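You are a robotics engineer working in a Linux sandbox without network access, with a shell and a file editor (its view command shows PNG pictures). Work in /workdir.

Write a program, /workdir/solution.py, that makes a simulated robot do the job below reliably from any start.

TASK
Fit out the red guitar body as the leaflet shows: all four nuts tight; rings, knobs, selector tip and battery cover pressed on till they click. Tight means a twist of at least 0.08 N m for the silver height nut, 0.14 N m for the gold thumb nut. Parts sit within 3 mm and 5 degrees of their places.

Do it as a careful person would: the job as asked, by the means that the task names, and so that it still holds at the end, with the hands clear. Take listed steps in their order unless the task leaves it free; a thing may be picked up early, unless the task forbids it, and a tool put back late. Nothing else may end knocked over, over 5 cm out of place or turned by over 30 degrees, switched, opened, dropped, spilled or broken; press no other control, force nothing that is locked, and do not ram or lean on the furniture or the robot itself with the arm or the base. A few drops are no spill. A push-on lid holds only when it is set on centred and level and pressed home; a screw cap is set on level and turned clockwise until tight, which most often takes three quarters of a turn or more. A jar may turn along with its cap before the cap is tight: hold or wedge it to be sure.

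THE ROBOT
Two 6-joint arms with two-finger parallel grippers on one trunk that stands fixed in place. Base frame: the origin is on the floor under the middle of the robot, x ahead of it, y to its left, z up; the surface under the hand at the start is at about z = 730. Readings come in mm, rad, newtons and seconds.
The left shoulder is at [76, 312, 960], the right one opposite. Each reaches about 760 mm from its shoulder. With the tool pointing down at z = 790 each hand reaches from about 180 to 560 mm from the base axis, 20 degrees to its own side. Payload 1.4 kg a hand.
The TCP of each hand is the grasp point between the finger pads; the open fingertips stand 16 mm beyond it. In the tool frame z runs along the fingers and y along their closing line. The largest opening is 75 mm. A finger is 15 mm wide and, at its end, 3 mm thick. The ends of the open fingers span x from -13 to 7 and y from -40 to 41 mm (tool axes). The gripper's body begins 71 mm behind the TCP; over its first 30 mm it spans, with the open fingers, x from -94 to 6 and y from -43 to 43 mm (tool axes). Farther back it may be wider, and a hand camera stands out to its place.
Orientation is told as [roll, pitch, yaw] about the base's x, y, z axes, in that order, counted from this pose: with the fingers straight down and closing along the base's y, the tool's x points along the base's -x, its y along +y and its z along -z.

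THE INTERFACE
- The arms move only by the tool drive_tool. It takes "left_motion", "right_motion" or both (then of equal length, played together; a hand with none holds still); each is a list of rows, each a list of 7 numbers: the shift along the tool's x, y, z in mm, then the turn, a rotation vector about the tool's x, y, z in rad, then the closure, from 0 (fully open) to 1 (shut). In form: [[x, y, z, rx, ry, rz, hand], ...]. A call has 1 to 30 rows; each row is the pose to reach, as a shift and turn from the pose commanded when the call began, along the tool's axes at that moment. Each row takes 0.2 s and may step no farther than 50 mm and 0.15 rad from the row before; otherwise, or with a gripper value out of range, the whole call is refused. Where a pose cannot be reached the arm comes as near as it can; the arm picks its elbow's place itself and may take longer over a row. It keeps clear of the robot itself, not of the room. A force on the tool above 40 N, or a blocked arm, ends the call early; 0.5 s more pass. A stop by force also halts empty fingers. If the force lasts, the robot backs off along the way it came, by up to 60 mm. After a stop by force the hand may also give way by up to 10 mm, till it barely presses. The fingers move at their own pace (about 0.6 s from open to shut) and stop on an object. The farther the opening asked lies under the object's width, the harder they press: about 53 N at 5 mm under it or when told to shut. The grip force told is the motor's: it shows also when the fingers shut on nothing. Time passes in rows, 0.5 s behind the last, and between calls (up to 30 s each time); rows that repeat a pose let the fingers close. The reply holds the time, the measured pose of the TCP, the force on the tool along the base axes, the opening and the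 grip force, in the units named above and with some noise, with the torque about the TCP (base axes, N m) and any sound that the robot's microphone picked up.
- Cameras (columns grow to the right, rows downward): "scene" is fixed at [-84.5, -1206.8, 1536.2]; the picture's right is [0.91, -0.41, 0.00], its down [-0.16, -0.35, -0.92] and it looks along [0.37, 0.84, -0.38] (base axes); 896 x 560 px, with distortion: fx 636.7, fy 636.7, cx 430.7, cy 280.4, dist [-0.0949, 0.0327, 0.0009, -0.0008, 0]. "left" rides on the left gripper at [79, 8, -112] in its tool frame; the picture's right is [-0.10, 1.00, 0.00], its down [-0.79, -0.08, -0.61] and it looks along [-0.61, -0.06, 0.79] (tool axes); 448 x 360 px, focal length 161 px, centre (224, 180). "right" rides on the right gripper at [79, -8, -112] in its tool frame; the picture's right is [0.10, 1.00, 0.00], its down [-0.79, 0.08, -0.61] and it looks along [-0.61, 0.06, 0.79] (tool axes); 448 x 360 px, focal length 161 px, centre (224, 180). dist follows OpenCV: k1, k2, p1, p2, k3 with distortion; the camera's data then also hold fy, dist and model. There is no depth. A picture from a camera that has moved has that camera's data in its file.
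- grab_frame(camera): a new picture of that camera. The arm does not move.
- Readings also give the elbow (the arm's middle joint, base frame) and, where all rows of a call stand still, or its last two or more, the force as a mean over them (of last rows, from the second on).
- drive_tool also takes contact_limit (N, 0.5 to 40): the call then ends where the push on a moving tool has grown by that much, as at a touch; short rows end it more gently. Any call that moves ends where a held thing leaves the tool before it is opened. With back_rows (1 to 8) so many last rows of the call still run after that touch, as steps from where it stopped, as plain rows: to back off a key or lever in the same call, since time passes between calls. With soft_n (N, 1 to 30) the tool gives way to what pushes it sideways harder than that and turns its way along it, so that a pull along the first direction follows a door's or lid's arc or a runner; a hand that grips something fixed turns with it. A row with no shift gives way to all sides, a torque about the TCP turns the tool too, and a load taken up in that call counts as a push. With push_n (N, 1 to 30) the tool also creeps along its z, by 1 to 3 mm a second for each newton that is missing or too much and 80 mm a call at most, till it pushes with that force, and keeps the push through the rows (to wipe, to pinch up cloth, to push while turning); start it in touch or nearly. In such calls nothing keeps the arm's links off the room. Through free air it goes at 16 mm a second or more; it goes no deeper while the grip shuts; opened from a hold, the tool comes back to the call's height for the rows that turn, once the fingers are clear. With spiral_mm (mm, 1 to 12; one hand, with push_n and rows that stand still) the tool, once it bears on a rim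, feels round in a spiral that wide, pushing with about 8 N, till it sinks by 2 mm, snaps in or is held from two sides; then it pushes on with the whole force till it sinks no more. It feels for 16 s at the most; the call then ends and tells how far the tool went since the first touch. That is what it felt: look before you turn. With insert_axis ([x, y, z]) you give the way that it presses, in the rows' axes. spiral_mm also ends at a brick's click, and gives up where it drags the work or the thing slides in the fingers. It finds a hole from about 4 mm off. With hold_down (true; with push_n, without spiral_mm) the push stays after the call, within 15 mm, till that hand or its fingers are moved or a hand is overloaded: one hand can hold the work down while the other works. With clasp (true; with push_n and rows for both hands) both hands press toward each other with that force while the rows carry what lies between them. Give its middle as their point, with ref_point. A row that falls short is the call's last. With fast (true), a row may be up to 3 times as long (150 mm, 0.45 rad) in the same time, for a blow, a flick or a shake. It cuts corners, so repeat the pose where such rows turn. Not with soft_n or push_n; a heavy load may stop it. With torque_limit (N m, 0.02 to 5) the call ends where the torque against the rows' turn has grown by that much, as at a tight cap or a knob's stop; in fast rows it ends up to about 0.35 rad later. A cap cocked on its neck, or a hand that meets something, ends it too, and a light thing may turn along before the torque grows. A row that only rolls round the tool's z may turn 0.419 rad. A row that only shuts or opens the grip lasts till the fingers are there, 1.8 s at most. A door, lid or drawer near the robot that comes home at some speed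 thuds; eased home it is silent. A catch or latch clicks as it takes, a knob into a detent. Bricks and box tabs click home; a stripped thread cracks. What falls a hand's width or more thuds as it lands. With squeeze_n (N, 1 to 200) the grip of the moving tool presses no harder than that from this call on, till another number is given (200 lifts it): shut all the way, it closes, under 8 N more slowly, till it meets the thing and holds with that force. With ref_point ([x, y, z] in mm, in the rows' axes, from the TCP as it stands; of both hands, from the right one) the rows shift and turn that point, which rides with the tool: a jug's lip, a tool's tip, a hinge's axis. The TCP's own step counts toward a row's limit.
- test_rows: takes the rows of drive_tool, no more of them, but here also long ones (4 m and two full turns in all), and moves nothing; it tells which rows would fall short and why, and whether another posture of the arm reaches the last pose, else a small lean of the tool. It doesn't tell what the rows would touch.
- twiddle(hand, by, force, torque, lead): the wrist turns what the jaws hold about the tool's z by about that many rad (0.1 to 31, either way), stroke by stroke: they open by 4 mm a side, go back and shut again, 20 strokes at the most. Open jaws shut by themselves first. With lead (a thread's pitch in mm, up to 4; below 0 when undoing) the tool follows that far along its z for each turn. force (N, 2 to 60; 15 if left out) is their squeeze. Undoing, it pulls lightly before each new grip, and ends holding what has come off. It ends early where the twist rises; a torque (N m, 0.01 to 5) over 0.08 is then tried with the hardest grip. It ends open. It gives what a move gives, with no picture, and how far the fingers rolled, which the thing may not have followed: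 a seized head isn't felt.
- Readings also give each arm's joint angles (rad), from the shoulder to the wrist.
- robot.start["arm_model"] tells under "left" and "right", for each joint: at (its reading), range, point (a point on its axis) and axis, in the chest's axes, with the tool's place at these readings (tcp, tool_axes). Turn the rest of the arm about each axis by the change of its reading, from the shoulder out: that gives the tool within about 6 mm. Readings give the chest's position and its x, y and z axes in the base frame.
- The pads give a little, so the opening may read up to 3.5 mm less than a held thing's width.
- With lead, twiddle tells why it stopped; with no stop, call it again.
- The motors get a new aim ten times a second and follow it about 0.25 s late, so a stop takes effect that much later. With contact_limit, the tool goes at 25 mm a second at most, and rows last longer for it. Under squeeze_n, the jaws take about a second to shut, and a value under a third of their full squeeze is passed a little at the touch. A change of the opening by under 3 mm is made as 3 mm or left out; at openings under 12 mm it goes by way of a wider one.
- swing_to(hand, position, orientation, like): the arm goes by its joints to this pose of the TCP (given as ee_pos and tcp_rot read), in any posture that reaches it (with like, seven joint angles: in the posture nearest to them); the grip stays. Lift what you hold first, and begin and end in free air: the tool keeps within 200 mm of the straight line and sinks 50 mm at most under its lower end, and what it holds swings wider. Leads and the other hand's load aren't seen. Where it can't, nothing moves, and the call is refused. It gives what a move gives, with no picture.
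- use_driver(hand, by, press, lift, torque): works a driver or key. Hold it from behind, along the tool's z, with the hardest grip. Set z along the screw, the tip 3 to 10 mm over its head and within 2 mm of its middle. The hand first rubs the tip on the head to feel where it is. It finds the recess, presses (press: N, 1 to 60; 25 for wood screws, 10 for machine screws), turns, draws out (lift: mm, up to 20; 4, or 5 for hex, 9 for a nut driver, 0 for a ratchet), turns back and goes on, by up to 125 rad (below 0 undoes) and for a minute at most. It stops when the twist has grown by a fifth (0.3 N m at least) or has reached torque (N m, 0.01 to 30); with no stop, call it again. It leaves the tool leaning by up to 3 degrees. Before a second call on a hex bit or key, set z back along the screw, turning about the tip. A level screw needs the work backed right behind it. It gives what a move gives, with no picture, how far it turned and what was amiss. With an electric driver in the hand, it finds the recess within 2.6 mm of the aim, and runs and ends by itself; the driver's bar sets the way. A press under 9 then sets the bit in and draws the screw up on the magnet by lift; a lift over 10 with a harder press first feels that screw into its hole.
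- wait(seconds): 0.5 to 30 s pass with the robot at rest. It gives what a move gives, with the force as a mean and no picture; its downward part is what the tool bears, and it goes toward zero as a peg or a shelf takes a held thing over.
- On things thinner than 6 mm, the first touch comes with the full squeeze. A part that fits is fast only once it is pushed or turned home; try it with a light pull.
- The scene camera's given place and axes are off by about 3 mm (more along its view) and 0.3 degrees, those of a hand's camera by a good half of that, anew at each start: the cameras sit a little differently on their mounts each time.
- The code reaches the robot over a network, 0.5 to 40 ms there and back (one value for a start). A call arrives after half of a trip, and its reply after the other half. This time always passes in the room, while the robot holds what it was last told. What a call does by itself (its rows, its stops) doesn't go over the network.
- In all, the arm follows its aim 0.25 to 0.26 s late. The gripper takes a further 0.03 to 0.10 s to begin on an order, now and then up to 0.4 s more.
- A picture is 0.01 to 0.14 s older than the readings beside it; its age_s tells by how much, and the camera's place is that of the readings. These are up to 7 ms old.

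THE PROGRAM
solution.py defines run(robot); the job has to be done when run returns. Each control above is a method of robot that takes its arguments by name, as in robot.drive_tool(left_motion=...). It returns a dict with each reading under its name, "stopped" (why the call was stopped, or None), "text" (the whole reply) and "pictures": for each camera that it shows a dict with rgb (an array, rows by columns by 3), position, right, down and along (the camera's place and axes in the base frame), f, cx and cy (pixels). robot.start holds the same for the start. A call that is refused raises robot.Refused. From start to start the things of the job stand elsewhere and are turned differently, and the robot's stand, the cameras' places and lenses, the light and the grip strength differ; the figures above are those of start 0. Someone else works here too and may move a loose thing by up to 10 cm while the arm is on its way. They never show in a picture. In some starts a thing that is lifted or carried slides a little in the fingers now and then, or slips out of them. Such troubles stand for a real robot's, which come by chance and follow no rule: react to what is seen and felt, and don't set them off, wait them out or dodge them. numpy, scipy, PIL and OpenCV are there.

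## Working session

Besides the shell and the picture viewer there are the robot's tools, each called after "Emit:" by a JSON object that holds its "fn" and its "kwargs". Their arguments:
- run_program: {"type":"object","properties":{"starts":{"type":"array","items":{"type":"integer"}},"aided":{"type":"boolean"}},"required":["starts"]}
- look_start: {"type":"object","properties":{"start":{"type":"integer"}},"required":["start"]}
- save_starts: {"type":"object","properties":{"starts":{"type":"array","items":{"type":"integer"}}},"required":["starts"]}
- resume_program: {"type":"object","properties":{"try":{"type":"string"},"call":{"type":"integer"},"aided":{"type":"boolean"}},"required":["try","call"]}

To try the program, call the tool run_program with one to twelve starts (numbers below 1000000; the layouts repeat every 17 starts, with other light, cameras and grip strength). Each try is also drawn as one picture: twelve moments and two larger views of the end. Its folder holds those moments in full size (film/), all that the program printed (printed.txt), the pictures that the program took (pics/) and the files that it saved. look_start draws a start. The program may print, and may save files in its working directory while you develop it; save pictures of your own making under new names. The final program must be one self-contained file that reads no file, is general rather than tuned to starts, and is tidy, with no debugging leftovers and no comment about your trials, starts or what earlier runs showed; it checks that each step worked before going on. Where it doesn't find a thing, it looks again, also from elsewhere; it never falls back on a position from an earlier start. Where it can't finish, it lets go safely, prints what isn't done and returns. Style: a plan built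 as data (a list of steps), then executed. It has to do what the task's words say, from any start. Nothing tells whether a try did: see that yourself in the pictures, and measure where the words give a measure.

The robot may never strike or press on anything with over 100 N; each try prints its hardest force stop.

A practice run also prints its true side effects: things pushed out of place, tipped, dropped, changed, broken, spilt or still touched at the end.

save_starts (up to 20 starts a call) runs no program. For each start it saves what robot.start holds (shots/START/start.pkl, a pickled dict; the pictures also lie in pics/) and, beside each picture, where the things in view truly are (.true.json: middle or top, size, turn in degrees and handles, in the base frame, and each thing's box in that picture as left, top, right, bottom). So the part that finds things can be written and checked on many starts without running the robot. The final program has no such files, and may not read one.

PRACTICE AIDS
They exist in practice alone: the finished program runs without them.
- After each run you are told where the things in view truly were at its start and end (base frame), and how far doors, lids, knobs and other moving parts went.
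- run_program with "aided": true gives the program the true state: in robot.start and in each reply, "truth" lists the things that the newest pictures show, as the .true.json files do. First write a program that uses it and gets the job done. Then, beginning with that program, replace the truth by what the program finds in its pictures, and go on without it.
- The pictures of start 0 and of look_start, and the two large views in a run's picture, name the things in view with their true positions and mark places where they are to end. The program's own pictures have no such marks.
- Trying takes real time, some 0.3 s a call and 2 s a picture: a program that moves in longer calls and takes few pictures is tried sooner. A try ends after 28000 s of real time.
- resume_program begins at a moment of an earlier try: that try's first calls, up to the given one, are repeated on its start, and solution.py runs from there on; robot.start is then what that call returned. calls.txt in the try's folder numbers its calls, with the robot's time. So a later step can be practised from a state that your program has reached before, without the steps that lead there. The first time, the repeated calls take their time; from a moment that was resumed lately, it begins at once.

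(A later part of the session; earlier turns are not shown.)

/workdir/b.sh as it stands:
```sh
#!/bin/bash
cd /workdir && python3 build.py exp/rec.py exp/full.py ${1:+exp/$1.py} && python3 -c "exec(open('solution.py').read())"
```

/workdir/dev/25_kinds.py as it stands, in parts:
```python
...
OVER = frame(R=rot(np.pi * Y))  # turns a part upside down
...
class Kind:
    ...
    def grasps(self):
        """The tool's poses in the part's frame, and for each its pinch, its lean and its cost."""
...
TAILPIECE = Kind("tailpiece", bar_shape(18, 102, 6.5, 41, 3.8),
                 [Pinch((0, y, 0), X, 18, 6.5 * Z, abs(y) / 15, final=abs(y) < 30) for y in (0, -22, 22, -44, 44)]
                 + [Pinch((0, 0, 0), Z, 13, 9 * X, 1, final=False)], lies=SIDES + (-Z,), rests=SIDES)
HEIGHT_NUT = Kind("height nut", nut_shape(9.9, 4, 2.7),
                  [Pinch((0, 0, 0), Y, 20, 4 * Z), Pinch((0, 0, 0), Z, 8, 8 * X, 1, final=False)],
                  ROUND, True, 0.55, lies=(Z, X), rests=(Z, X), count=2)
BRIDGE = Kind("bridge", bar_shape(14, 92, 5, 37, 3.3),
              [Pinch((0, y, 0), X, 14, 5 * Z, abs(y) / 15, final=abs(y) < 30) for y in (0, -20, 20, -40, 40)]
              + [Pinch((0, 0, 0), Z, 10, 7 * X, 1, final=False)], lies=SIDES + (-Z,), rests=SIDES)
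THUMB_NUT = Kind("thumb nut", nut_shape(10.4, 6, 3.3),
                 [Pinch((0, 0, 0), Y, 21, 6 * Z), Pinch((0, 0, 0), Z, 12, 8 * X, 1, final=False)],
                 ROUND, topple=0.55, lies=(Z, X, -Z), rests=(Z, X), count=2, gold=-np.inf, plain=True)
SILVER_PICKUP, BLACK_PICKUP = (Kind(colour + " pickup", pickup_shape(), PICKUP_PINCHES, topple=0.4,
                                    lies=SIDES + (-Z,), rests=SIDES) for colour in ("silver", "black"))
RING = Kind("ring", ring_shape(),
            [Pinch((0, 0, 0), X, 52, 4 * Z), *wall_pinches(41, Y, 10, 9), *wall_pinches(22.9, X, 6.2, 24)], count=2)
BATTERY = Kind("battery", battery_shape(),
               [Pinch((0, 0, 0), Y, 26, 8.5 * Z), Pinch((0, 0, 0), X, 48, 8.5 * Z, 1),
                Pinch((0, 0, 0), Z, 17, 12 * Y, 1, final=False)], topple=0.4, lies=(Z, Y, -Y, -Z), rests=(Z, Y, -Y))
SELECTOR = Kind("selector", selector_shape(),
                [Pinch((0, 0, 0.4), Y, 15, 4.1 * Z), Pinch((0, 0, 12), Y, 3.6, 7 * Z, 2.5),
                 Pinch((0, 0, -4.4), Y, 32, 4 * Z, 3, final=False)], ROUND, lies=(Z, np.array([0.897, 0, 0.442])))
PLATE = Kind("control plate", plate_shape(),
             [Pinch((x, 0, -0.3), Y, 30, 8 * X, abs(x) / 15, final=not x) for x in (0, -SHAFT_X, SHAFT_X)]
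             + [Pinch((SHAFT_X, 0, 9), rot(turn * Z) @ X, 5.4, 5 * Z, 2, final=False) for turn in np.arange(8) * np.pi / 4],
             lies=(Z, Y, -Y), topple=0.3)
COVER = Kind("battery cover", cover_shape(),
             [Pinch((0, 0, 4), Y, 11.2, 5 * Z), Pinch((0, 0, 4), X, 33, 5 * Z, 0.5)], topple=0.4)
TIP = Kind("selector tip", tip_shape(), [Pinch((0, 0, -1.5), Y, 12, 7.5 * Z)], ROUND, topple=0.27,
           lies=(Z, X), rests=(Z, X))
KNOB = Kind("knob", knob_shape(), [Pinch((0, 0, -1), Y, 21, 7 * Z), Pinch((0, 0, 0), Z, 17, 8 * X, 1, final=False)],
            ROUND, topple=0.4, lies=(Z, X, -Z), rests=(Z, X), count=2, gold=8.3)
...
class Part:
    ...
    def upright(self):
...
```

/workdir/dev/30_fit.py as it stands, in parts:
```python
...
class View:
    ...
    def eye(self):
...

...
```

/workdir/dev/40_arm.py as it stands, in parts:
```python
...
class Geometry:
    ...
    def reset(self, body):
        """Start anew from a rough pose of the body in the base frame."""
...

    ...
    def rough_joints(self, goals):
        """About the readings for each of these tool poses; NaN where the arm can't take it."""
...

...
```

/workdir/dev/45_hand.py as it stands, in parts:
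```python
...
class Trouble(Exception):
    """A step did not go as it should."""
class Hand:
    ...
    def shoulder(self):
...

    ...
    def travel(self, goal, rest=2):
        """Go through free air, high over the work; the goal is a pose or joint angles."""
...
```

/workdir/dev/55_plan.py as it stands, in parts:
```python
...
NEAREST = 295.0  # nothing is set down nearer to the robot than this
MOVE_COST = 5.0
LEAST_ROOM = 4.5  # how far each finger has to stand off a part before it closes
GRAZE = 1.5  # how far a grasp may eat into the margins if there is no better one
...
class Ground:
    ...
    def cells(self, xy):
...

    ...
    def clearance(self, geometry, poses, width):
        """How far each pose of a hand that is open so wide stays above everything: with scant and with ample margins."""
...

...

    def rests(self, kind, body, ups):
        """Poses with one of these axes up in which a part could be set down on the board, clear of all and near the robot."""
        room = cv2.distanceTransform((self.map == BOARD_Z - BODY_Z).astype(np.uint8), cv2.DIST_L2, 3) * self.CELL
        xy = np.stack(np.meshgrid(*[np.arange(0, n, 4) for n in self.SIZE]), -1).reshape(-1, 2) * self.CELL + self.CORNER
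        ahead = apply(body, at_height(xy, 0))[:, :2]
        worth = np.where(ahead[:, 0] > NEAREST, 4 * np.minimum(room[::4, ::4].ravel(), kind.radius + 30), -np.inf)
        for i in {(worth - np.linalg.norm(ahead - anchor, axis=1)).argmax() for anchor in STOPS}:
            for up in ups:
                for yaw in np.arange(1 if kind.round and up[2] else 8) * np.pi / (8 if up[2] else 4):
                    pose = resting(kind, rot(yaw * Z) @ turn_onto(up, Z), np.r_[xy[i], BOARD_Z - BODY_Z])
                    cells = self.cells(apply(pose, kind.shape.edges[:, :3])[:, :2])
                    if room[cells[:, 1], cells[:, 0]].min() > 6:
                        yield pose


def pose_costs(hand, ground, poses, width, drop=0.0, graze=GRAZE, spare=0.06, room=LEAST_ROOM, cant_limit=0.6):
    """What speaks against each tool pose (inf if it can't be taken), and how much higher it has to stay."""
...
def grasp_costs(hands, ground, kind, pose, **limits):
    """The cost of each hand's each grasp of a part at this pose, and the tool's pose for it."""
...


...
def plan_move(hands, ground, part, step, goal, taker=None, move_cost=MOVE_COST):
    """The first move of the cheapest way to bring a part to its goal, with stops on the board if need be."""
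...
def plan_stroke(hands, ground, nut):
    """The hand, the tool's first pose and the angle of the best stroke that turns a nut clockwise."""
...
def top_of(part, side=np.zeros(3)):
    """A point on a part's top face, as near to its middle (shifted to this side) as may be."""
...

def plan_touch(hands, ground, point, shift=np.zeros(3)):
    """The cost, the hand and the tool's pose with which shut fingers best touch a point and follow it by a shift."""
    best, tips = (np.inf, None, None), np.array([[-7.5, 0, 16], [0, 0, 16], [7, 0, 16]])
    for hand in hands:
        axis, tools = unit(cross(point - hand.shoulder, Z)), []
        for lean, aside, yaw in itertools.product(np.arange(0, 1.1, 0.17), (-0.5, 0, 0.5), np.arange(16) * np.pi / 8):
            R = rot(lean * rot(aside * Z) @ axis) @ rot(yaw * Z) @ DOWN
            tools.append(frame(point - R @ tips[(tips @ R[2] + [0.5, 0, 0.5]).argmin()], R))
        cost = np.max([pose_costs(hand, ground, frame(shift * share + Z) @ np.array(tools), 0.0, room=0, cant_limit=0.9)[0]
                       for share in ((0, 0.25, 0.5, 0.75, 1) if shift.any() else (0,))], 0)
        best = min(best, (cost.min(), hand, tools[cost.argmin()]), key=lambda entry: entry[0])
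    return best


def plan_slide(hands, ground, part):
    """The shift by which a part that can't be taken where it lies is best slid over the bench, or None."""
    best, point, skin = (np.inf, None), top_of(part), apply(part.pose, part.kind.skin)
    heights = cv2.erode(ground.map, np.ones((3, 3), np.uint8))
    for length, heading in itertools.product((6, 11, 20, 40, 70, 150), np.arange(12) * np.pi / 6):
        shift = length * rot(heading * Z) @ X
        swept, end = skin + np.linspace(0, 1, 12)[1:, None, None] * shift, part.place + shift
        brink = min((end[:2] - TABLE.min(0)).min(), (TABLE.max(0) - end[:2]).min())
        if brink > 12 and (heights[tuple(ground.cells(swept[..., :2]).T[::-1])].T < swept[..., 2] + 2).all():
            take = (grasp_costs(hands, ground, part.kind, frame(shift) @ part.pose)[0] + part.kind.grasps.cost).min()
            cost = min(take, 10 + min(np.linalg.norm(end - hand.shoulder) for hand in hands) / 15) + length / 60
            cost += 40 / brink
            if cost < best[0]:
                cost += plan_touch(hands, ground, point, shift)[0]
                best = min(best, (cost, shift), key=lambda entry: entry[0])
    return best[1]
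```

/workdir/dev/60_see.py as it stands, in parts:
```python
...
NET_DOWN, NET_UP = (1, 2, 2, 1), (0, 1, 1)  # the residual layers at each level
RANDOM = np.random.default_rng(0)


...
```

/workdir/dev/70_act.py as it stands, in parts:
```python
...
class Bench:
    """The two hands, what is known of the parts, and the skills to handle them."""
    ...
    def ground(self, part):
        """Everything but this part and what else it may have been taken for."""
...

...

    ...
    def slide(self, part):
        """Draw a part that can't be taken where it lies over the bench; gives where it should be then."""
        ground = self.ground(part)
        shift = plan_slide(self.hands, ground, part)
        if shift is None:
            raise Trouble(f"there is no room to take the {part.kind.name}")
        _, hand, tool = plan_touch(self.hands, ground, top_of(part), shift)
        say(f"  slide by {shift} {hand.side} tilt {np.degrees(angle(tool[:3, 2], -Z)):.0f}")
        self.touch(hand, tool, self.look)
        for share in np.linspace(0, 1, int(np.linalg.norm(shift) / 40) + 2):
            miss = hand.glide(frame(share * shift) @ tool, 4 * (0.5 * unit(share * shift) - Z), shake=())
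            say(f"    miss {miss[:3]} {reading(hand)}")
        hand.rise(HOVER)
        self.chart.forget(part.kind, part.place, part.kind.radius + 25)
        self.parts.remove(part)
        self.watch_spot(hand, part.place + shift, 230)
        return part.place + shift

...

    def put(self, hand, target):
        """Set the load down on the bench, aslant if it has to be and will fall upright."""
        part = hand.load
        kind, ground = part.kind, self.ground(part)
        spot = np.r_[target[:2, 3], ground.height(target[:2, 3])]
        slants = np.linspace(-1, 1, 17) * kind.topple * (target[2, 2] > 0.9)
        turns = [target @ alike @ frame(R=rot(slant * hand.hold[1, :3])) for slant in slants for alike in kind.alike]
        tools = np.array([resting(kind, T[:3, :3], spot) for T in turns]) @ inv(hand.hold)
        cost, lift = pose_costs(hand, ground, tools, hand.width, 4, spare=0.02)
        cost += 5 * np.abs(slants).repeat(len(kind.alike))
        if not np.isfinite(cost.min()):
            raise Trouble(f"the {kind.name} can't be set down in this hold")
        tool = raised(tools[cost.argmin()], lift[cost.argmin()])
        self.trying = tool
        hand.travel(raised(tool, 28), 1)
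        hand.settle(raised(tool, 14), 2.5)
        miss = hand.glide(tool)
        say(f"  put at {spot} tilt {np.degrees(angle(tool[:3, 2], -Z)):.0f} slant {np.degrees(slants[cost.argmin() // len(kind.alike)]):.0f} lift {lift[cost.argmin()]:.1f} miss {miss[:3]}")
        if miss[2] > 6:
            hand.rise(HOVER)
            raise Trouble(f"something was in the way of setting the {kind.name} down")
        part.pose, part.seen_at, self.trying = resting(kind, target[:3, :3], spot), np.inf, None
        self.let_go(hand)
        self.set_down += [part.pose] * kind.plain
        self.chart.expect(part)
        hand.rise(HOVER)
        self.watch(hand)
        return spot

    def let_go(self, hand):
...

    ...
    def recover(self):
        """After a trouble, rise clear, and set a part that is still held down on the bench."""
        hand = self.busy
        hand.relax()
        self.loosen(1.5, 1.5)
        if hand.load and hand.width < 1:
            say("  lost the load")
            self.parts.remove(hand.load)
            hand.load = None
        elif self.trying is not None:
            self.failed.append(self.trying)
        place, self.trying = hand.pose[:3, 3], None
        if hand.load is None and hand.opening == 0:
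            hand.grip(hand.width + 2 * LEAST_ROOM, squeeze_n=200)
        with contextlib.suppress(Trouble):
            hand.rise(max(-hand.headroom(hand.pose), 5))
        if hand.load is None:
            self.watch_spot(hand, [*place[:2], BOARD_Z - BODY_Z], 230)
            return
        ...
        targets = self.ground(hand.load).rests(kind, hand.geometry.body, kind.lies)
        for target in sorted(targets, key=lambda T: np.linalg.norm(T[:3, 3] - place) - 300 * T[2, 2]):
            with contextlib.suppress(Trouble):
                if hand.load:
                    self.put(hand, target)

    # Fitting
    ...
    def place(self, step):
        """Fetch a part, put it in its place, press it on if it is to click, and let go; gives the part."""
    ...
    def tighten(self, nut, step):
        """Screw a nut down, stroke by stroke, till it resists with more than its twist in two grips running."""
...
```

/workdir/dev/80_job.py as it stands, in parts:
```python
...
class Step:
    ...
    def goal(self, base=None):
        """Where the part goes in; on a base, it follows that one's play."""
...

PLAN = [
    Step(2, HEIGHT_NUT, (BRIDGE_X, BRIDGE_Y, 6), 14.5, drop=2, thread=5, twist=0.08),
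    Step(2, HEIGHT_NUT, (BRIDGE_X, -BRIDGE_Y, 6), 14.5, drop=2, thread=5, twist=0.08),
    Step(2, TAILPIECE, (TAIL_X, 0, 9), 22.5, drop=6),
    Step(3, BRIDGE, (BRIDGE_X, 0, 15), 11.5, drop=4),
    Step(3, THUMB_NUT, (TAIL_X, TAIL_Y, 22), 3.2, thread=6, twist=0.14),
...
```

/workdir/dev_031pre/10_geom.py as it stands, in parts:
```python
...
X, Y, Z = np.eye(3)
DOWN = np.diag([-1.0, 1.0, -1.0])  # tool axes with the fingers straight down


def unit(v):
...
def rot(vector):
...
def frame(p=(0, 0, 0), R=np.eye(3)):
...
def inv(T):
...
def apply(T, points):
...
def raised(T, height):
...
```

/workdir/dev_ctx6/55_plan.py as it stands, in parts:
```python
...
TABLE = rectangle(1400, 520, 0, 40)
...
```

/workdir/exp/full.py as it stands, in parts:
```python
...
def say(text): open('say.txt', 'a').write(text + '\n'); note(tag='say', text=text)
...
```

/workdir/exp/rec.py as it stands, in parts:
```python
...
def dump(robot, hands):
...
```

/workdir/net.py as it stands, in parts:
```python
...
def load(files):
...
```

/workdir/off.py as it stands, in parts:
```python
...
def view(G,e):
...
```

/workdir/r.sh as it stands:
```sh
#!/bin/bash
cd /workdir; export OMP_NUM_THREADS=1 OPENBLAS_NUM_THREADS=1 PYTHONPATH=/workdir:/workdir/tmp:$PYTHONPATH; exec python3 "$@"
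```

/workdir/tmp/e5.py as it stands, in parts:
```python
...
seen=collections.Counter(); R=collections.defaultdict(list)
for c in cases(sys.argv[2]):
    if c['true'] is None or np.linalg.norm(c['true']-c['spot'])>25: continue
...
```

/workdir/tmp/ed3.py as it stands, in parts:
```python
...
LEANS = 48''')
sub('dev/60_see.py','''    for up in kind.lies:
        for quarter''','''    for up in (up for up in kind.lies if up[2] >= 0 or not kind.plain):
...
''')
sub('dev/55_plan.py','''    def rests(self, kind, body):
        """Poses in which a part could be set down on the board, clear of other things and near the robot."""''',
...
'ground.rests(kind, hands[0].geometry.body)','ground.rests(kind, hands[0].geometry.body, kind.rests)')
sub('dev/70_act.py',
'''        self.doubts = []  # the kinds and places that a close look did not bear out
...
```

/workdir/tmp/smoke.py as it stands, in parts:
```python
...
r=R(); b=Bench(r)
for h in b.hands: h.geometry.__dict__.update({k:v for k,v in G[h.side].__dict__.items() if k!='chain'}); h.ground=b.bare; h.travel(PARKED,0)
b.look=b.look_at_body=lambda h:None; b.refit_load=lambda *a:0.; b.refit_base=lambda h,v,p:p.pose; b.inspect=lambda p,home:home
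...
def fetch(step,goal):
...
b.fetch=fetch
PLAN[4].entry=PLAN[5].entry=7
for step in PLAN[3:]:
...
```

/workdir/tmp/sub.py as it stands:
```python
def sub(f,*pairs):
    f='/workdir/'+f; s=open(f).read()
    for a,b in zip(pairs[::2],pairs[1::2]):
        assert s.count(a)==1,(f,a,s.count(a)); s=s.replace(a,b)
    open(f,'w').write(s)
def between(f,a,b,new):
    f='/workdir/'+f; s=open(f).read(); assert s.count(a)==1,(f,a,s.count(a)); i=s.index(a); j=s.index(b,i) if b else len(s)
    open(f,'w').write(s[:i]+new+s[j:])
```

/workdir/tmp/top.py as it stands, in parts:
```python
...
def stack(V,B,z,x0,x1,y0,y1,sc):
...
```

```bash
cd /workdir && cat > tmp/l4.py <<'E'
from rl import *
class R: pass
r=R(); r.start=pickle.load(open('/workdir/shots/4/start.pkl','rb')); b=Bench(r)
B=frame([567,-58,778],rot(-np.pi/2*Z))@frame([-1.35,-.9,0])
for h in b.hands: h.geometry.reset(B)
part=Part(BRIDGE,inv(B)@frame([724,11,735],rot(-.05*Z))); b.parts=[Part(s.kind,frame(s.seat),fitted=True) for s in PLAN[:3]]+[part]; g=b.ground(part)
print(part.place)
tips = np.array([[-7.5, 0, 16], [0, 0, 16], [7, 0, 16]])
if __name__=='__main__':
  Rs=Rotation.random(150000,random_state=1).as_matrix(); Rs=Rs[Rs[:,2,2]<-.2]
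  for h in b.hands:
    for y in (-42,-30,-15,0,15,30,42):
        point=apply(part.pose,[0,y,5]); tip=tips[(Rs[:,2]@tips.T+[.5,0,.5]).argmin(1)]
        T=np.tile(np.eye(4),(len(Rs),1,1)); T[:,:3,:3]=Rs; T[:,:3,3]=point+Z-(Rs@tip[...,None])[...,0]
        c=pose_costs(h,g,T,0.,room=0,cant_limit=.99)[0]; i=c.argmin()
        print(h.side,y,point.round(),np.isfinite(c).sum(),c.min().round(1),'z',T[i,:3,2],'y',T[i,:3,1],'q',h.geometry.rough_joints(T[i]))
E
./r.sh tmp/l4.py
```

```text
[-67.65 157.9  -43.  ]
left -42 [-26. 156. -38.] 0 inf z [-0.09  0.93 -0.36] y [-0.7  -0.31 -0.64] q [ 0.56  1.61  0.5  -0.1   2.17  1.02]
left -30 [-38. 156. -38.] 0 inf z [-0.09  0.93 -0.36] y [-0.7  -0.31 -0.64] q [ 0.54  1.55  0.64 -0.18  2.16  1.01]
left -15 [-53. 157. -38.] 0 inf z [-0.09  0.93 -0.36] y [-0.7  -0.31 -0.64] q [ 0.51  1.5   0.76 -0.25  2.14  1.  ]
left 0 [-68. 158. -38.] 0 inf z [-0.09  0.93 -0.36] y [-0.7  -0.31 -0.64] q [ 0.49  1.45  0.85 -0.3   2.12  0.99]
left 15 [-83. 159. -38.] 0 inf z [-0.09  0.93 -0.36] y [-0.7  -0.31 -0.64] q [ 0.47  1.42  0.92 -0.35  2.09  0.97]
left 30 [-98. 159. -38.] 0 inf z [-0.09  0.93 -0.36] y [-0.7  -0.31 -0.64] q [ 0.44  1.39  0.99 -0.39  2.07  0.96]
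left 42 [-110.  160.  -38.] 0 inf z [-0.09  0.93 -0.36] y [-0.7  -0.31 -0.64] q [ 0.42  1.37  1.04 -0.42  2.05  0.95]
right -42 [-26. 156. -38.] 0 inf z [-0.09  0.93 -0.36] y [-0.7  -0.31 -0.64] q [ 0.52  1.5   0.75 -0.29  1.97 -0.59]
right -30 [-38. 156. -38.] 0 inf z [-0.09  0.93 -0.36] y [-0.7  -0.31 -0.64] q [ 0.54  1.55  0.64 -0.23  1.98 -0.59]
right -15 [-53. 157. -38.] 0 inf z [-0.09  0.93 -0.36] y [-0.7  -0.31 -0.64] q [ 0.56  1.66  0.42 -0.11  2.   -0.58]
right 0 [-68. 158. -38.] 0 inf z [-0.09  0.93 -0.36] y [-0.7  -0.31 -0.64] q [ 0.58   nan   nan   nan  2.02 -0.57]
right 15 [-83. 159. -38.] 0 inf z [-0.09  0.93 -0.36] y [-0.7  -0.31 -0.64] q [ 0.6    nan   nan   nan  2.04 -0.56]
right 30 [-98. 159. -38.] 0 inf z [-0.09  0.93 -0.36] y [-0.7  -0.31 -0.64] q [ 0.62   nan   nan   nan  2.06 -0.55]
right 42 [-110.  160.  -38.] 0 inf z [-0.09  0.93 -0.36] y [-0.7  -0.31 -0.64] q [ 0.63   nan   nan   nan  2.07 -0.54]
```

```bash
cd /workdir && cat > tmp/l4b.py <<'E'
from l4 import *
Rs=Rotation.random(400000,random_state=1).as_matrix(); Rs=Rs[Rs[:,2,2]<-.2]
c=b.hands[0].chain; o,u,f,hh=np.diff(c.points[:5],axis=0); print(o,u,f,hh,c.wrist,'straight',-np.arctan2(f[0],f[2]),c.low,c.high)
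for h in b.hands:
  for y in (-42,42):
    point=apply(part.pose,[0,y,5]); tip=tips[(Rs[:,2]@tips.T+[.5,0,.5]).argmin(1)]
    T=np.tile(np.eye(4),(len(Rs),1,1)); T[:,:3,:3]=Rs; T[:,:3,3]=point+Z-(Rs@tip[...,None])[...,0]
    q=h.geometry.rough_joints(T); ok=np.isfinite(q).all(1); ok[ok]=((q[ok]>h.chain.low+.03)&(q[ok]<h.chain.high-.03)).all(1); T=T[ok]; q=q[ok]
    cl=g.clearance(h.geometry,T,0.)[0]
    for e in (0,.3,.4,.5,.6):
        m=np.where(q[:,2]>e,cl,-99); i=m.argmax(); print(h.side,y,e,'clear %.1f'%m[i],'z',T[i,:3,2],'x',T[i,:3,0],'q',q[i])
E
./r.sh tmp/l4b.py; tail -14 tmp/e5_3.txt
```

```text
[-67.65 157.9  -43.  ]
[19.96  0.   40.9 ] [  0.08   0.   264.03] [-59.92   0.   244.97] [ 0.    0.   73.95] [ -43.94    0.   -166.27] straight 0.2399006767155289 [-2.58 -1.54  0.03 -1.54  0.03 -2.06] [3.02 2.06 3.05 1.54 3.11 2.06]
left -42 0 clear -21.1 z [ 0.56  0.6  -0.58] x [-0.81  0.56 -0.2 ] q [ 0.48  1.6   0.41  0.19  1.35 -1.48]
left -42 0.3 clear -21.1 z [ 0.56  0.6  -0.58] x [-0.81  0.56 -0.2 ] q [ 0.48  1.6   0.41  0.19  1.35 -1.48]
left -42 0.4 clear -21.1 z [ 0.56  0.6  -0.58] x [-0.81  0.56 -0.2 ] q [ 0.48  1.6   0.41  0.19  1.35 -1.48]
left -42 0.5 clear -23.0 z [ 0.61  0.58 -0.54] x [-0.78  0.57 -0.27] q [ 0.46  1.56  0.52  0.09  1.28 -1.44]
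left -42 0.6 clear -25.7 z [ 0.64  0.58 -0.51] x [-0.76  0.59 -0.27] q [ 0.45  1.53  0.63 -0.02  1.24 -1.45]
left 42 0 clear 2.5 z [ 0.82  0.36 -0.45] x [-0.58  0.5  -0.65] q [ 0.22  1.64  0.32  0.32  0.77 -1.31]
left 42 0.3 clear 2.5 z [ 0.82  0.36 -0.45] x [-0.58  0.5  -0.65] q [ 0.22  1.64  0.32  0.32  0.77 -1.31]
left 42 0.4 clear 1.3 z [ 0.81  0.37 -0.45] x [-0.58  0.54 -0.61] q [ 0.22  1.58  0.45  0.24  0.78 -1.36]
left 42 0.5 clear 0.7 z [ 0.71  0.47 -0.52] x [-0.68  0.26 -0.68] q [ 0.26  1.52  0.51  0.23  0.97 -1.07]
left 42 0.6 clear -1.0 z [ 0.68  0.51 -0.52] x [-0.7   0.26 -0.66] q [ 0.28  1.46  0.64  0.13  1.03 -1.06]
right -42 0 clear -13.7 z [-0.41  0.59 -0.69] x [ 0.91  0.32 -0.27] q [ 0.42  1.6   0.29  0.45  1.43 -1.32]
right -42 0.3 clear -14.0 z [-0.41  0.6  -0.69] x [ 0.91  0.34 -0.25] q [ 0.42  1.54  0.42  0.37  1.44 -1.35]
right -42 0.4 clear -14.0 z [-0.41  0.6  -0.69] x [ 0.91  0.34 -0.25] q [ 0.42  1.54  0.42  0.37  1.44 -1.35]
right -42 0.5 clear -14.1 z [-0.42  0.59 -0.69] x [ 0.88  0.44 -0.15] q [ 0.42  1.49  0.54  0.32  1.43 -1.49]
right -42 0.6 clear -15.6 z [-0.45  0.6  -0.67] x [ 0.88  0.43 -0.2 ] q [ 0.41  1.45  0.63  0.23  1.4  -1.45]
right 42 0 clear -31.0 z [-0.08  0.87 -0.48] x [-0.96 -0.2  -0.2 ] q [0.51 1.7  0.3  0.11 1.93 1.55]
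right 42 0.3 clear -31.0 z [-0.08  0.87 -0.48] x [-0.96 -0.2  -0.2 ] q [0.51 1.7  0.3  0.11 1.93 1.55]
right 42 0.4 clear -31.1 z [-0.59  0.69 -0.43] x [ 0.8   0.42 -0.43] q [ 0.5   1.65  0.42 -0.05  1.39 -1.16]
right 42 0.5 clear -34.1 z [-0.59  0.71 -0.39] x [ 0.79  0.42 -0.45] q [ 0.5   1.62  0.53 -0.17  1.39 -1.14]
right 42 0.6 clear -41.1 z [-0.12  0.91 -0.4 ] x [-0.96 -0.21 -0.17] q [ 0.5   1.6   0.6  -0.19  1.91  1.54]
131 [1050] control plate T 0 err 2.8 T23 [1.28] [0.62] 
height nut 53 0 0 [0.57 1.03]
tailpiece 27 0 0 [0.72 1.01]
bridge 26 0 0 [0.67 0.82]
thumb nut 79 0 0 [0.58 0.76]
silver pickup 34 1 0 [1.19 0.83]
black pickup 36 0 0 [0.92 1.42]
ring 76 1 0 [0.99 1.24]
battery 44 1 0 [1.23 1.06]
selector 26 0 0 [0.46 0.91]
control plate 43 8 0 [1.63 1.04]
battery cover 32 0 0 [0.87 1.18]
selector tip 48 0 0 [0.86 0.69]
knob 58 2 0 [1.19 1.18]
```

```bash
cd /workdir && sleep 240; tail -18 tmp/e5_4.txt
```

```text
119 [1303] selector tip T 89 err 3.2 T58 [0.86] [0.82] 
120 [1416] selector tip T 86 err 3.7 T53 [0.87] [0.79] 
120 [1416, 1419] selector tip T 86 err 3.2 T37 [0.86 0.63] [0.8  0.82] 
121 [977] thumb nut T 90 err 0.7 T90 [-0.22] [0.71] not shown
122 [3213] control plate T 39 err 8.8 T19 [0.49] [0.44] 
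122 [3213, 3215] control plate T 39 err 5.3 T38 [0.64 0.26] [0.54 0.56] 
122 [3268] battery cover T 0 err 1.2 T5 [1.82] [0.79] 
126 [1180] silver pickup T 90 err 4.1 T82 [0.67] [0.68] 
```

```bash
cd /workdir && cat > tmp/ed4.py <<'E'
from sub import *
between('dev/55_plan.py','def plan_touch(',None,'''def plan_touch(hands, ground, point, shift=np.zeros(3)):
    """The cost, the hand and the tool's pose with which shut fingers best touch a point and follow it by a shift."""
    best, tips = (np.inf, None, None), np.array([[-7.5, 0, 16], [0, 0, 16], [7, 0, 16]])
    way = np.array([frame(shift * share + Z) for share in np.linspace(0, 1, 5 if shift.any() else 1)])

    def costs(hand, tools, graze):
        return pose_costs(hand, ground, way[:, None] @ tools, 0.0, graze=graze, spare=0.01, room=0, cant_limit=0.9)[0].max(0)

    for hand in hands:
        tools = frame(R=DOWN)[None]
        for size, n in ((2.0, 3000), (0.25, 400), (0.1, 300), (0.04, 200)):
            tools = tools[np.arange(n) % len(tools)]
            R = Rotation.from_rotvec(RANDOM.normal(size=(n, 3)) * size * (np.arange(n) >= 10)[:, None]).as_matrix() @ tools[:, :3, :3]
            tip = tips[(R[:, 2] @ tips.T + [0.5, 0, 0.5]).argmin(1)]
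            tools[:, :3, :3], tools[:, :3, 3] = R, point - (R @ tip[..., None])[..., 0]
            tools = tools[np.argsort(costs(hand, tools, 40))[:10]]
        cost = costs(hand, tools, 2 * GRAZE)
        best = min(best, (cost.min(), hand, tools[cost.argmin()]), key=lambda entry: entry[0])
    return best


def plan_slide(hands, ground, part):
    """The shift, the hand and the tool's pose with which to slide a part that can't be taken where it lies; or None."""
    skin, heights = apply(part.pose, part.kind.skin), cv2.erode(ground.map, np.ones((3, 3), np.uint8))
    way_left, options, best = ground.ways(skin - part.place * [1, 1, 0], [hand.shoulder for hand in hands]), [], (np.inf, None)
    for length, heading in itertools.product((6, 11, 20, 40, 70, 150), np.arange(12) * np.pi / 6):
        shift = length * rot(heading * Z) @ X
        swept, end = skin + np.linspace(0, 1, 12)[1:, None, None] * shift, part.place + shift
        brink = min((end[:2] - TABLE.min(0)).min(), (TABLE.max(0) - end[:2]).min())
        if brink > 12 and (heights[tuple(ground.cells(swept[..., :2]).T[::-1])].T < swept[..., 2] + 2).all():
            take = (grasp_costs(hands, ground, part.kind, frame(shift) @ part.pose)[0] + part.kind.grasps.cost).min()
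            options.append((min(take, 10 + way_left[tuple(ground.cells(end[:2])[::-1])] / 15) + length / 60 + 40 / brink, shift))
    for cost, shift in sorted(options, key=lambda option: option[0]):
        for side in (0 * X, part.kind.radius * unit(shift)):
            if cost < best[0]:
                effort, hand, tool = plan_touch(hands, ground, top_of(part, side), shift)
                best = min(best, (cost + effort + 2 * side.any(), (shift, hand, tool)), key=lambda entry: entry[0])
    return best[1]
''')
sub('dev/55_plan.py','''    def rests(self, kind, body, ups):''','''    def ways(self, points, shoulders):
        """For each cell, how far a thing with these points about its middle has to be slid to get to a shoulder."""
        n = int(np.abs(points[:, :2]).max() / self.CELL) + 1
        outline = cv2.convexHull((points[:, :2] / self.CELL + n).round().astype(np.int32))
        stencil = cv2.fillPoly(np.zeros((2 * n + 1,) * 2, np.uint8), [outline], 1)
        free = cv2.dilate(self.map, cv2.erode(stencil, None)) < points[:, 2].min() + 2
        xy = np.stack(np.meshgrid(*map(np.arange, self.SIZE)), -1) * self.CELL + self.CORNER
        way = np.minimum(np.min([np.linalg.norm(xy - shoulder[:2], axis=2) for shoulder in shoulders], 0), EASY_REACH)
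        reached = way < EASY_REACH
        for _ in range(600):
            way += self.CELL * ~reached
            reached |= cv2.dilate((reached & free).view(np.uint8), None) > 0
        return way

    def rests(self, kind, body, ups):''',
'MOVE_COST = 5.0\n','EASY_REACH = 560.0  # so far from a shoulder, a part can be taken however it is turned\nMOVE_COST = 5.0\n')
sub('dev/70_act.py','''        ground = self.ground(part)
        shift = plan_slide(self.hands, ground, part)
        if shift is None:
            raise Trouble(f"there is no room to take the {part.kind.name}")
        _, hand, tool = plan_touch(self.hands, ground, top_of(part), shift)
''','''        plan = plan_slide(self.hands, self.ground(part), part)
        if plan is None:
            raise Trouble(f"there is no room to take the {part.kind.name}")
        shift, hand, tool = plan
''')
sub('dev/60_see.py','RANDOM = np.random.default_rng(0)\n','')
sub('dev/10_geom.py','''# tool axes with the fingers straight down
''','''# tool axes with the fingers straight down
RANDOM = np.random.default_rng(0)
''')
E
./r.sh tmp/ed4.py; cat > tmp/l4c.py <<'E'
from l4 import *
import json
NAMES = {'black guitar pickup': BLACK_PICKUP, 'silver guitar pickup': SILVER_PICKUP, 'silver guitar bridge': BRIDGE, 'gold tailpiece': TAILPIECE, 'silver control plate': PLATE, 'pickup selector': SELECTOR, 'blue preamp battery': BATTERY, 'cream pickup ring': RING, 'silver height nut': HEIGHT_NUT, 'gold thumb nut': THUMB_NUT, 'black control knob': KNOB, 'orange selector tip': TIP, 'black battery cover': COVER}
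P=pickle.load(open('/workdir/data/poses.pkl','rb'))
for k,T in P.items():
    if k[0]==4 and NAMES.get(k[1]) not in (None,BRIDGE,TAILPIECE,HEIGHT_NUT): b.parts.append(Part(NAMES[k[1]],T)); print(k[1],T[:3,3].round(),k[-1])
step=PLAN[3]
for i in range(9):
    t=time.time(); g=b.ground(part); m=plan_move(b.hands,g,part,step,step.goal())
    if m: print('move',m.hand.side,m.final,m.tool[:3,2]); break
    p=plan_slide(b.hands,g,part)
    if p is None: print('none'); break
    s,h,T=p; print(part.place.round(),s.round(),h.side,T[:3,3].round(),T[:3,2],h.geometry.rough_joints(T),'clear %.1f'%g.clearance(h.geometry,T[None],0.)[0,0],'%.0fs'%(time.time()-t),flush=True); part.pose=frame(s)@part.pose
E
./r.sh tmp/l4c.py; tail -22 tmp/e5_4.txt
```

```text
[-67.65 157.9  -43.  ]
black battery cover [287.  92. -27.] 0
black control knob [202. -18. -28.] 0
black control knob [243. 172. -38.] 89
black guitar pickup [-409.  -36.  -23.] 0
blue preamp battery [ -20. -204.  -40.] 0
cream pickup ring [-420.   63.  -32.] 0
cream pickup ring [-232.   86.  -32.] 0
gold thumb nut [-130. -179.  -30.] 0
gold thumb nut [-388. -164.  -30.] 0
orange selector tip [ 194. -146.  -31.] 90
pickup selector [219. -73. -15.] 0
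silver control plate [363. -49. -20.] 0
silver guitar pickup [-303.  -31.  -23.] 0
[-68. 158. -43.] [-150.    0.    0.] left [-115.  150.  -25.] [ 0.67  0.5  -0.55] [ 0.28  1.48  0.59  0.19  1.05 -1.1 ] clear -1.4 6s
[-218.  158.  -43.] [-150.    0.    0.] left [-217.  150.  -23.] [ 0.28  0.73 -0.62] [ 0.21  1.29  0.91  0.05  1.44 -0.44] clear 5.9 1s
[-368.  158.  -43.] [-70.   0.   0.] left [-366.  150.  -23.] [ 0.13  0.77 -0.63] [-0.03  1.23  1.02  0.01  1.42 -0.37] clear 4.6 2s
[-438.  158.  -43.] [-20.   0.   0.] left [-436.  150.  -23.] [ 0.13  0.8  -0.59] [-0.17  1.25  1.02 -0.03  1.3  -0.33] clear 8.9 5s
[-458.  158.  -43.] [-130.  -75.    0.] left [-456.  150.  -23.] [-0.   0.8 -0.6] [-0.18  1.25  0.99 -0.03  1.43 -0.13] clear 4.9 1s
[-588.   83.  -43.] [  75. -130.    0.] left [-584.   78.  -22.] [-0.24  0.66 -0.71] [-0.37  1.16  1.1   0.12  1.56 -0.02] clear 9.2 2s
move left True [-0.5   0.02 -0.87]
119 [1303] selector tip T 89 err 3.2 T58 [0.86] [0.82] 
120 [1416] selector tip T 86 err 3.7 T53 [0.87] [0.79] 
120 [1416, 1419] selector tip T 86 err 3.2 T37 [0.86 0.63] [0.8  0.82] 
121 [977] thumb nut T 90 err 0.7 T90 [-0.22] [0.71] not shown
122 [3213] control plate T 39 err 8.8 T19 [0.49] [0.44] 
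122 [3213, 3215] control plate T 39 err 5.3 T38 [0.64 0.26] [0.54 0.56] 
122 [3268] battery cover T 0 err 1.2 T5 [1.82] [0.79] 
126 [1180] silver pickup T 90 err 4.1 T82 [0.67] [0.68] 
127 [1243] control plate T 0 err 2.0 T6 [1.27] [0.73] 
127 [1407] knob T 0 err 4.2 T0 [1.45] [0.78] 
127 [1439] knob T 0 err 3.8 T0 [1.28] [0.86] 
128 [2685] control plate T 13 err 3.5 T7 [1.22] [0.65] 
129 [93] height nut T 50 err 0.6 T69 [0.39] [0.52] 
```

```bash
cd /workdir && grep -n "net3\|init\|load" net.py | head; ./r.sh - <<'E'
import pickle,numpy as np
a=pickle.load(open('/workdir/data/net3.pkl','rb')); b=pickle.load(open('/workdir/data/net4.pkl','rb'))
print([round(float(np.corrcoef(x.ravel(),y.ravel())[0,1]),2) for x,y in zip(a[::2],b[::2])])
pickle.dump([(x+y)/2 for x,y in zip(a,b)],open('/workdir/data/net34.pkl','wb'))
E
python3 pack.py data/net34.pkl && cp dev/95_weights.py data/w34.py; sed -i "s/for c in cases(sys.argv\[2\]):/for c in cases(sys.argv[2],[k.replace('_',' ') for k in sys.argv[3:]]):/" tmp/e5.py; timeout 560 ./r.sh -u tmp/e5.py data/w34.py 030 selector_tip silver_pickup thumb_nut control_plate height_nut; tail -16 tmp/e5_4.txt
```

```text
1:"a small U-shaped net in numpy, and its training: net.py OUT steps [init] [holdout]"
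10:def init(rng):
23:    def __init__(s,P): s.P,s.G,s.i=P,[None]*len(P),0
66:def load(files):
69:        for s in pickle.load(open(f,'rb')): D.append(dict(png=cv2.imencode('.jpg',cv2.imdecode(s['png'],1),[cv2.IMWRITE_JPEG_QUALITY,97,cv2.IMWRITE_JPEG_SAMPLING_FACTOR,cv2.IMWRITE_JPEG_SAMPLING_FACTOR_444])[1],lab=s['lab'],spots=s['spots'],hard=[],w=s.get('weight',1.)))
97:    P=pickle.load(open(sys.argv[3],'rb')) if len(sys.argv)>3 and sys.argv[3]!='-' else init(rng); held=sys.argv[4].split(',') if len(sys.argv)>4 else []
98:    V=load([f for f in files if any(h in f for h in held)]); D=load([f for f in files if not any(h in f for h in held)]); w=np.array([s['w'] for s in D]); w/=w.sum()
[0.97, 0.85, 0.89, 0.83, 0.86, 0.87, 0.78, 0.81, 0.8, 0.81, 0.8, 0.79, 0.84, 0.86, 0.87, 0.95]
99228
122 [3213] control plate T 39 err 8.3 T23 [0.56] [0.45] 
122 [3213, 3215] control plate T 39 err 4.7 T38 [0.68 0.13] [0.54 0.56] 
127 [1243] control plate T 0 err 1.8 T6 [1.27] [0.73] 
128 [2685] control plate T 13 err 1.1 T9 [1.23] [0.66] 
129 [93] height nut T 50 err 0.7 T70 [0.4] [0.53] 
129 [2153] control plate T 12 err 0.2 T16 [1.39] [0.66] 
131 [1050] control plate T 0 err 2.5 T22 [1.27] [0.63] 
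height nut 53 1 0 [0.57 1.05]
thumb nut 79 0 0 [0.59 0.73]
silver pickup 34 0 0 [1.16 0.84]
control plate 43 6 0 [1.47 1.07]
selector tip 48 0 0 [0.84 0.67]
130 [1399] battery T 25 err 1.7 T31 [1.22] [0.79] 
131 [821] silver pickup T 0 err 4.5 T13 [1.06] [0.75] 
131 [1050] control plate T 0 err 2.6 T22 [1.23] [0.63] 
height nut 53 1 0 [0.57 1.01]
tailpiece 27 0 0 [0.69 1.03]
bridge 26 0 0 [0.62 0.83]
thumb nut 79 0 1 [0.57 0.71]
silver pickup 34 2 0 [1.31 0.89]
black pickup 36 0 0 [0.9  1.42]
ring 76 1 0 [0.97 1.26]
battery 44 1 0 [1.16 1.04]
selector 26 0 0 [0.48 0.9 ]
control plate 43 5 0 [1.57 1.06]
battery cover 32 1 0 [0.86 1.32]
selector tip 48 3 0 [0.98 0.67]
knob 58 2 0 [1.18 1.21]
```

```bash
cd /workdir && cat > exp/flip.py <<'E'
_right = Bench.right_way
def _wrong(self, kind, pose):
    pose = _right(self, kind, pose); x, y = self.hands[0].geometry.body[:2, 3]
    forced = np.hypot(x - 517, y + 8) < 24 or np.hypot(x - 467, y - 42) < 24
    return pose @ OVER if forced and kind.plain and abs(pose[2, 2]) < 0.3 and pose[2, 3] < -34 and not any(np.linalg.norm(T[:3, 3] - pose[:3, 3]) < 45 for T in self.set_down) else pose
Bench.right_way = _wrong
_reject = Bench.reject; SKIPPED = []
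def _skip(self, hand, hold):
    x, y = self.hands[0].geometry.body[:2, 3]
    if np.hypot(x - 467, y - 42) < 24 and not SKIPPED: SKIPPED.append(1); say('  (felt check skipped)'); return
    _reject(self, hand, hold)
Bench.reject = _skip
E
sed -i "s/h.geometry.__dict__.update({k:v for k,v in G\[h.side\].__dict__.items() if k!='chain'});/h.geometry.body=G[h.side].body; h.geometry.errors=np.r_[G[h.side].errors,0,0,0];/" tmp/smoke.py; sed -i "s/^PLAN\[4\].entry=PLAN\[5\].entry=7/PLAN[4].entry=PLAN[5].entry=7; b.reject=lambda *a:print('reject')/" tmp/smoke.py; ./r.sh tmp/smoke.py; ./b.sh flip; cat > tmp/sm2.py <<'E'
"recover after a rejected nut, tug and slide against a perfect arm"
src=open('/workdir/tmp/smoke.py').read().split('PLAN[4].entry')[0]; exec(src)
lib.say=print
b.watch=lambda *a:None; b.watch_spot=lambda *a,**k:None
step=PLAN[4]; h=fetch(step,step.goal()); nut=h.load; h.travel(raised(step.goal()@inv(h.hold),0)@np.eye(4)) if False else None
plan=plan_stroke(b.hands,b.ground(nut),Part(THUMB_NUT,frame(step.seat),seat=frame(step.seat)))
b.let_go(h); nut.pose=nut.seat=frame(step.seat); nut.fitted=True
try: b.tighten(nut,step)
except Trouble as e: print(e)
b.recover(); print(nut.pose.round(1),nut.fitted,b.set_down)
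p=Part(BRIDGE,frame([-200,158,-43],rot(np.pi/2*Z))); b.parts.append(p); r.part=0; print(b.slide(p))
E
./r.sh tmp/sm2.py 2>&1 | grep -v -E "turned|miss \[" | cut -c1-160 | tail -22
```

```text
bridge 135 16
reject
thumb nut 1430 174
reject
thumb nut 1267 140
silver pickup 99 13
black pickup 96 13
ring 108 15
ring 108 15
battery 98 13
selector 106 13
control plate 118 14
battery cover 115 15
selector tip 118 15
knob 105 15
knob 99 15
    plan 5.3 take 1.3 onward 3.4 stops 0
  width 19.7 of 21.0
  strokes left tilt 30 turn 105
  tug 34.5 w 19.7
the thumb nut found no thread that way up
[[   1.     0.     0.  -126.5]
 [   0.     1.     0.    41. ]
 [   0.     0.     1.    22. ]
 [   0.     0.     0.     1. ]] False []
  slide by [-150.    0.    0.] left tilt 46
[-350.  158.  -43.]
```

```bash
cd /workdir && cat > tmp/ed5.py <<'E'
from sub import *
sub('dev/70_act.py','''    def put(self, hand, target):
        """Set the load down on the bench, aslant if it has to be and will fall upright."""''',
'''    def put(self, hand, target, drop=4):
        """Set the load down on the bench, aslant if it has to be and will fall upright."""''',
'pose_costs(hand, ground, tools, hand.width, 4, spare=0.02)','pose_costs(hand, ground, tools, hand.width, drop, spare=0.02)',
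'''        for target in sorted(targets, key=lambda T: np.linalg.norm(T[:3, 3] - place) - 300 * T[2, 2]):
            with contextlib.suppress(Trouble):
                if hand.load:
                    self.put(hand, target)
''','''        targets = sorted(targets, key=lambda T: np.linalg.norm(T[:3, 3] - place) - 300 * T[2, 2])
        for drop, target in itertools.product((4, 15), targets):
            with contextlib.suppress(Trouble):
                if hand.load:
                    self.put(hand, target, drop)
''')
E
./r.sh tmp/ed5.py; ./r.sh tmp/sm2.py 2>&1 | grep -v -E "turned|miss \[.*w " | cut -c1-160 | tail -12
```

```text
 [   0.    0.   -1.  -30.]
 [   0.    0.    0.    1.]] False [array([[  -1.,    0.,   -0., -186.],
       [   0.,    1.,    0., -144.],
       [   0.,    0.,   -1.,  -30.],
       [   0.,    0.,    0.,    1.]])]
  slide by [-150.    0.    0.] left tilt 46
    miss [ -5.66 -32.94 -51.26] 
    miss [-17.59  -4.13  -2.02] 
    miss [-17.83 -15.96 -13.73] 
    miss [-16.5  -19.97 -40.23] 
    miss [-16.66 -11.31  -4.1 ] 
[-350.  158.  -43.]
```

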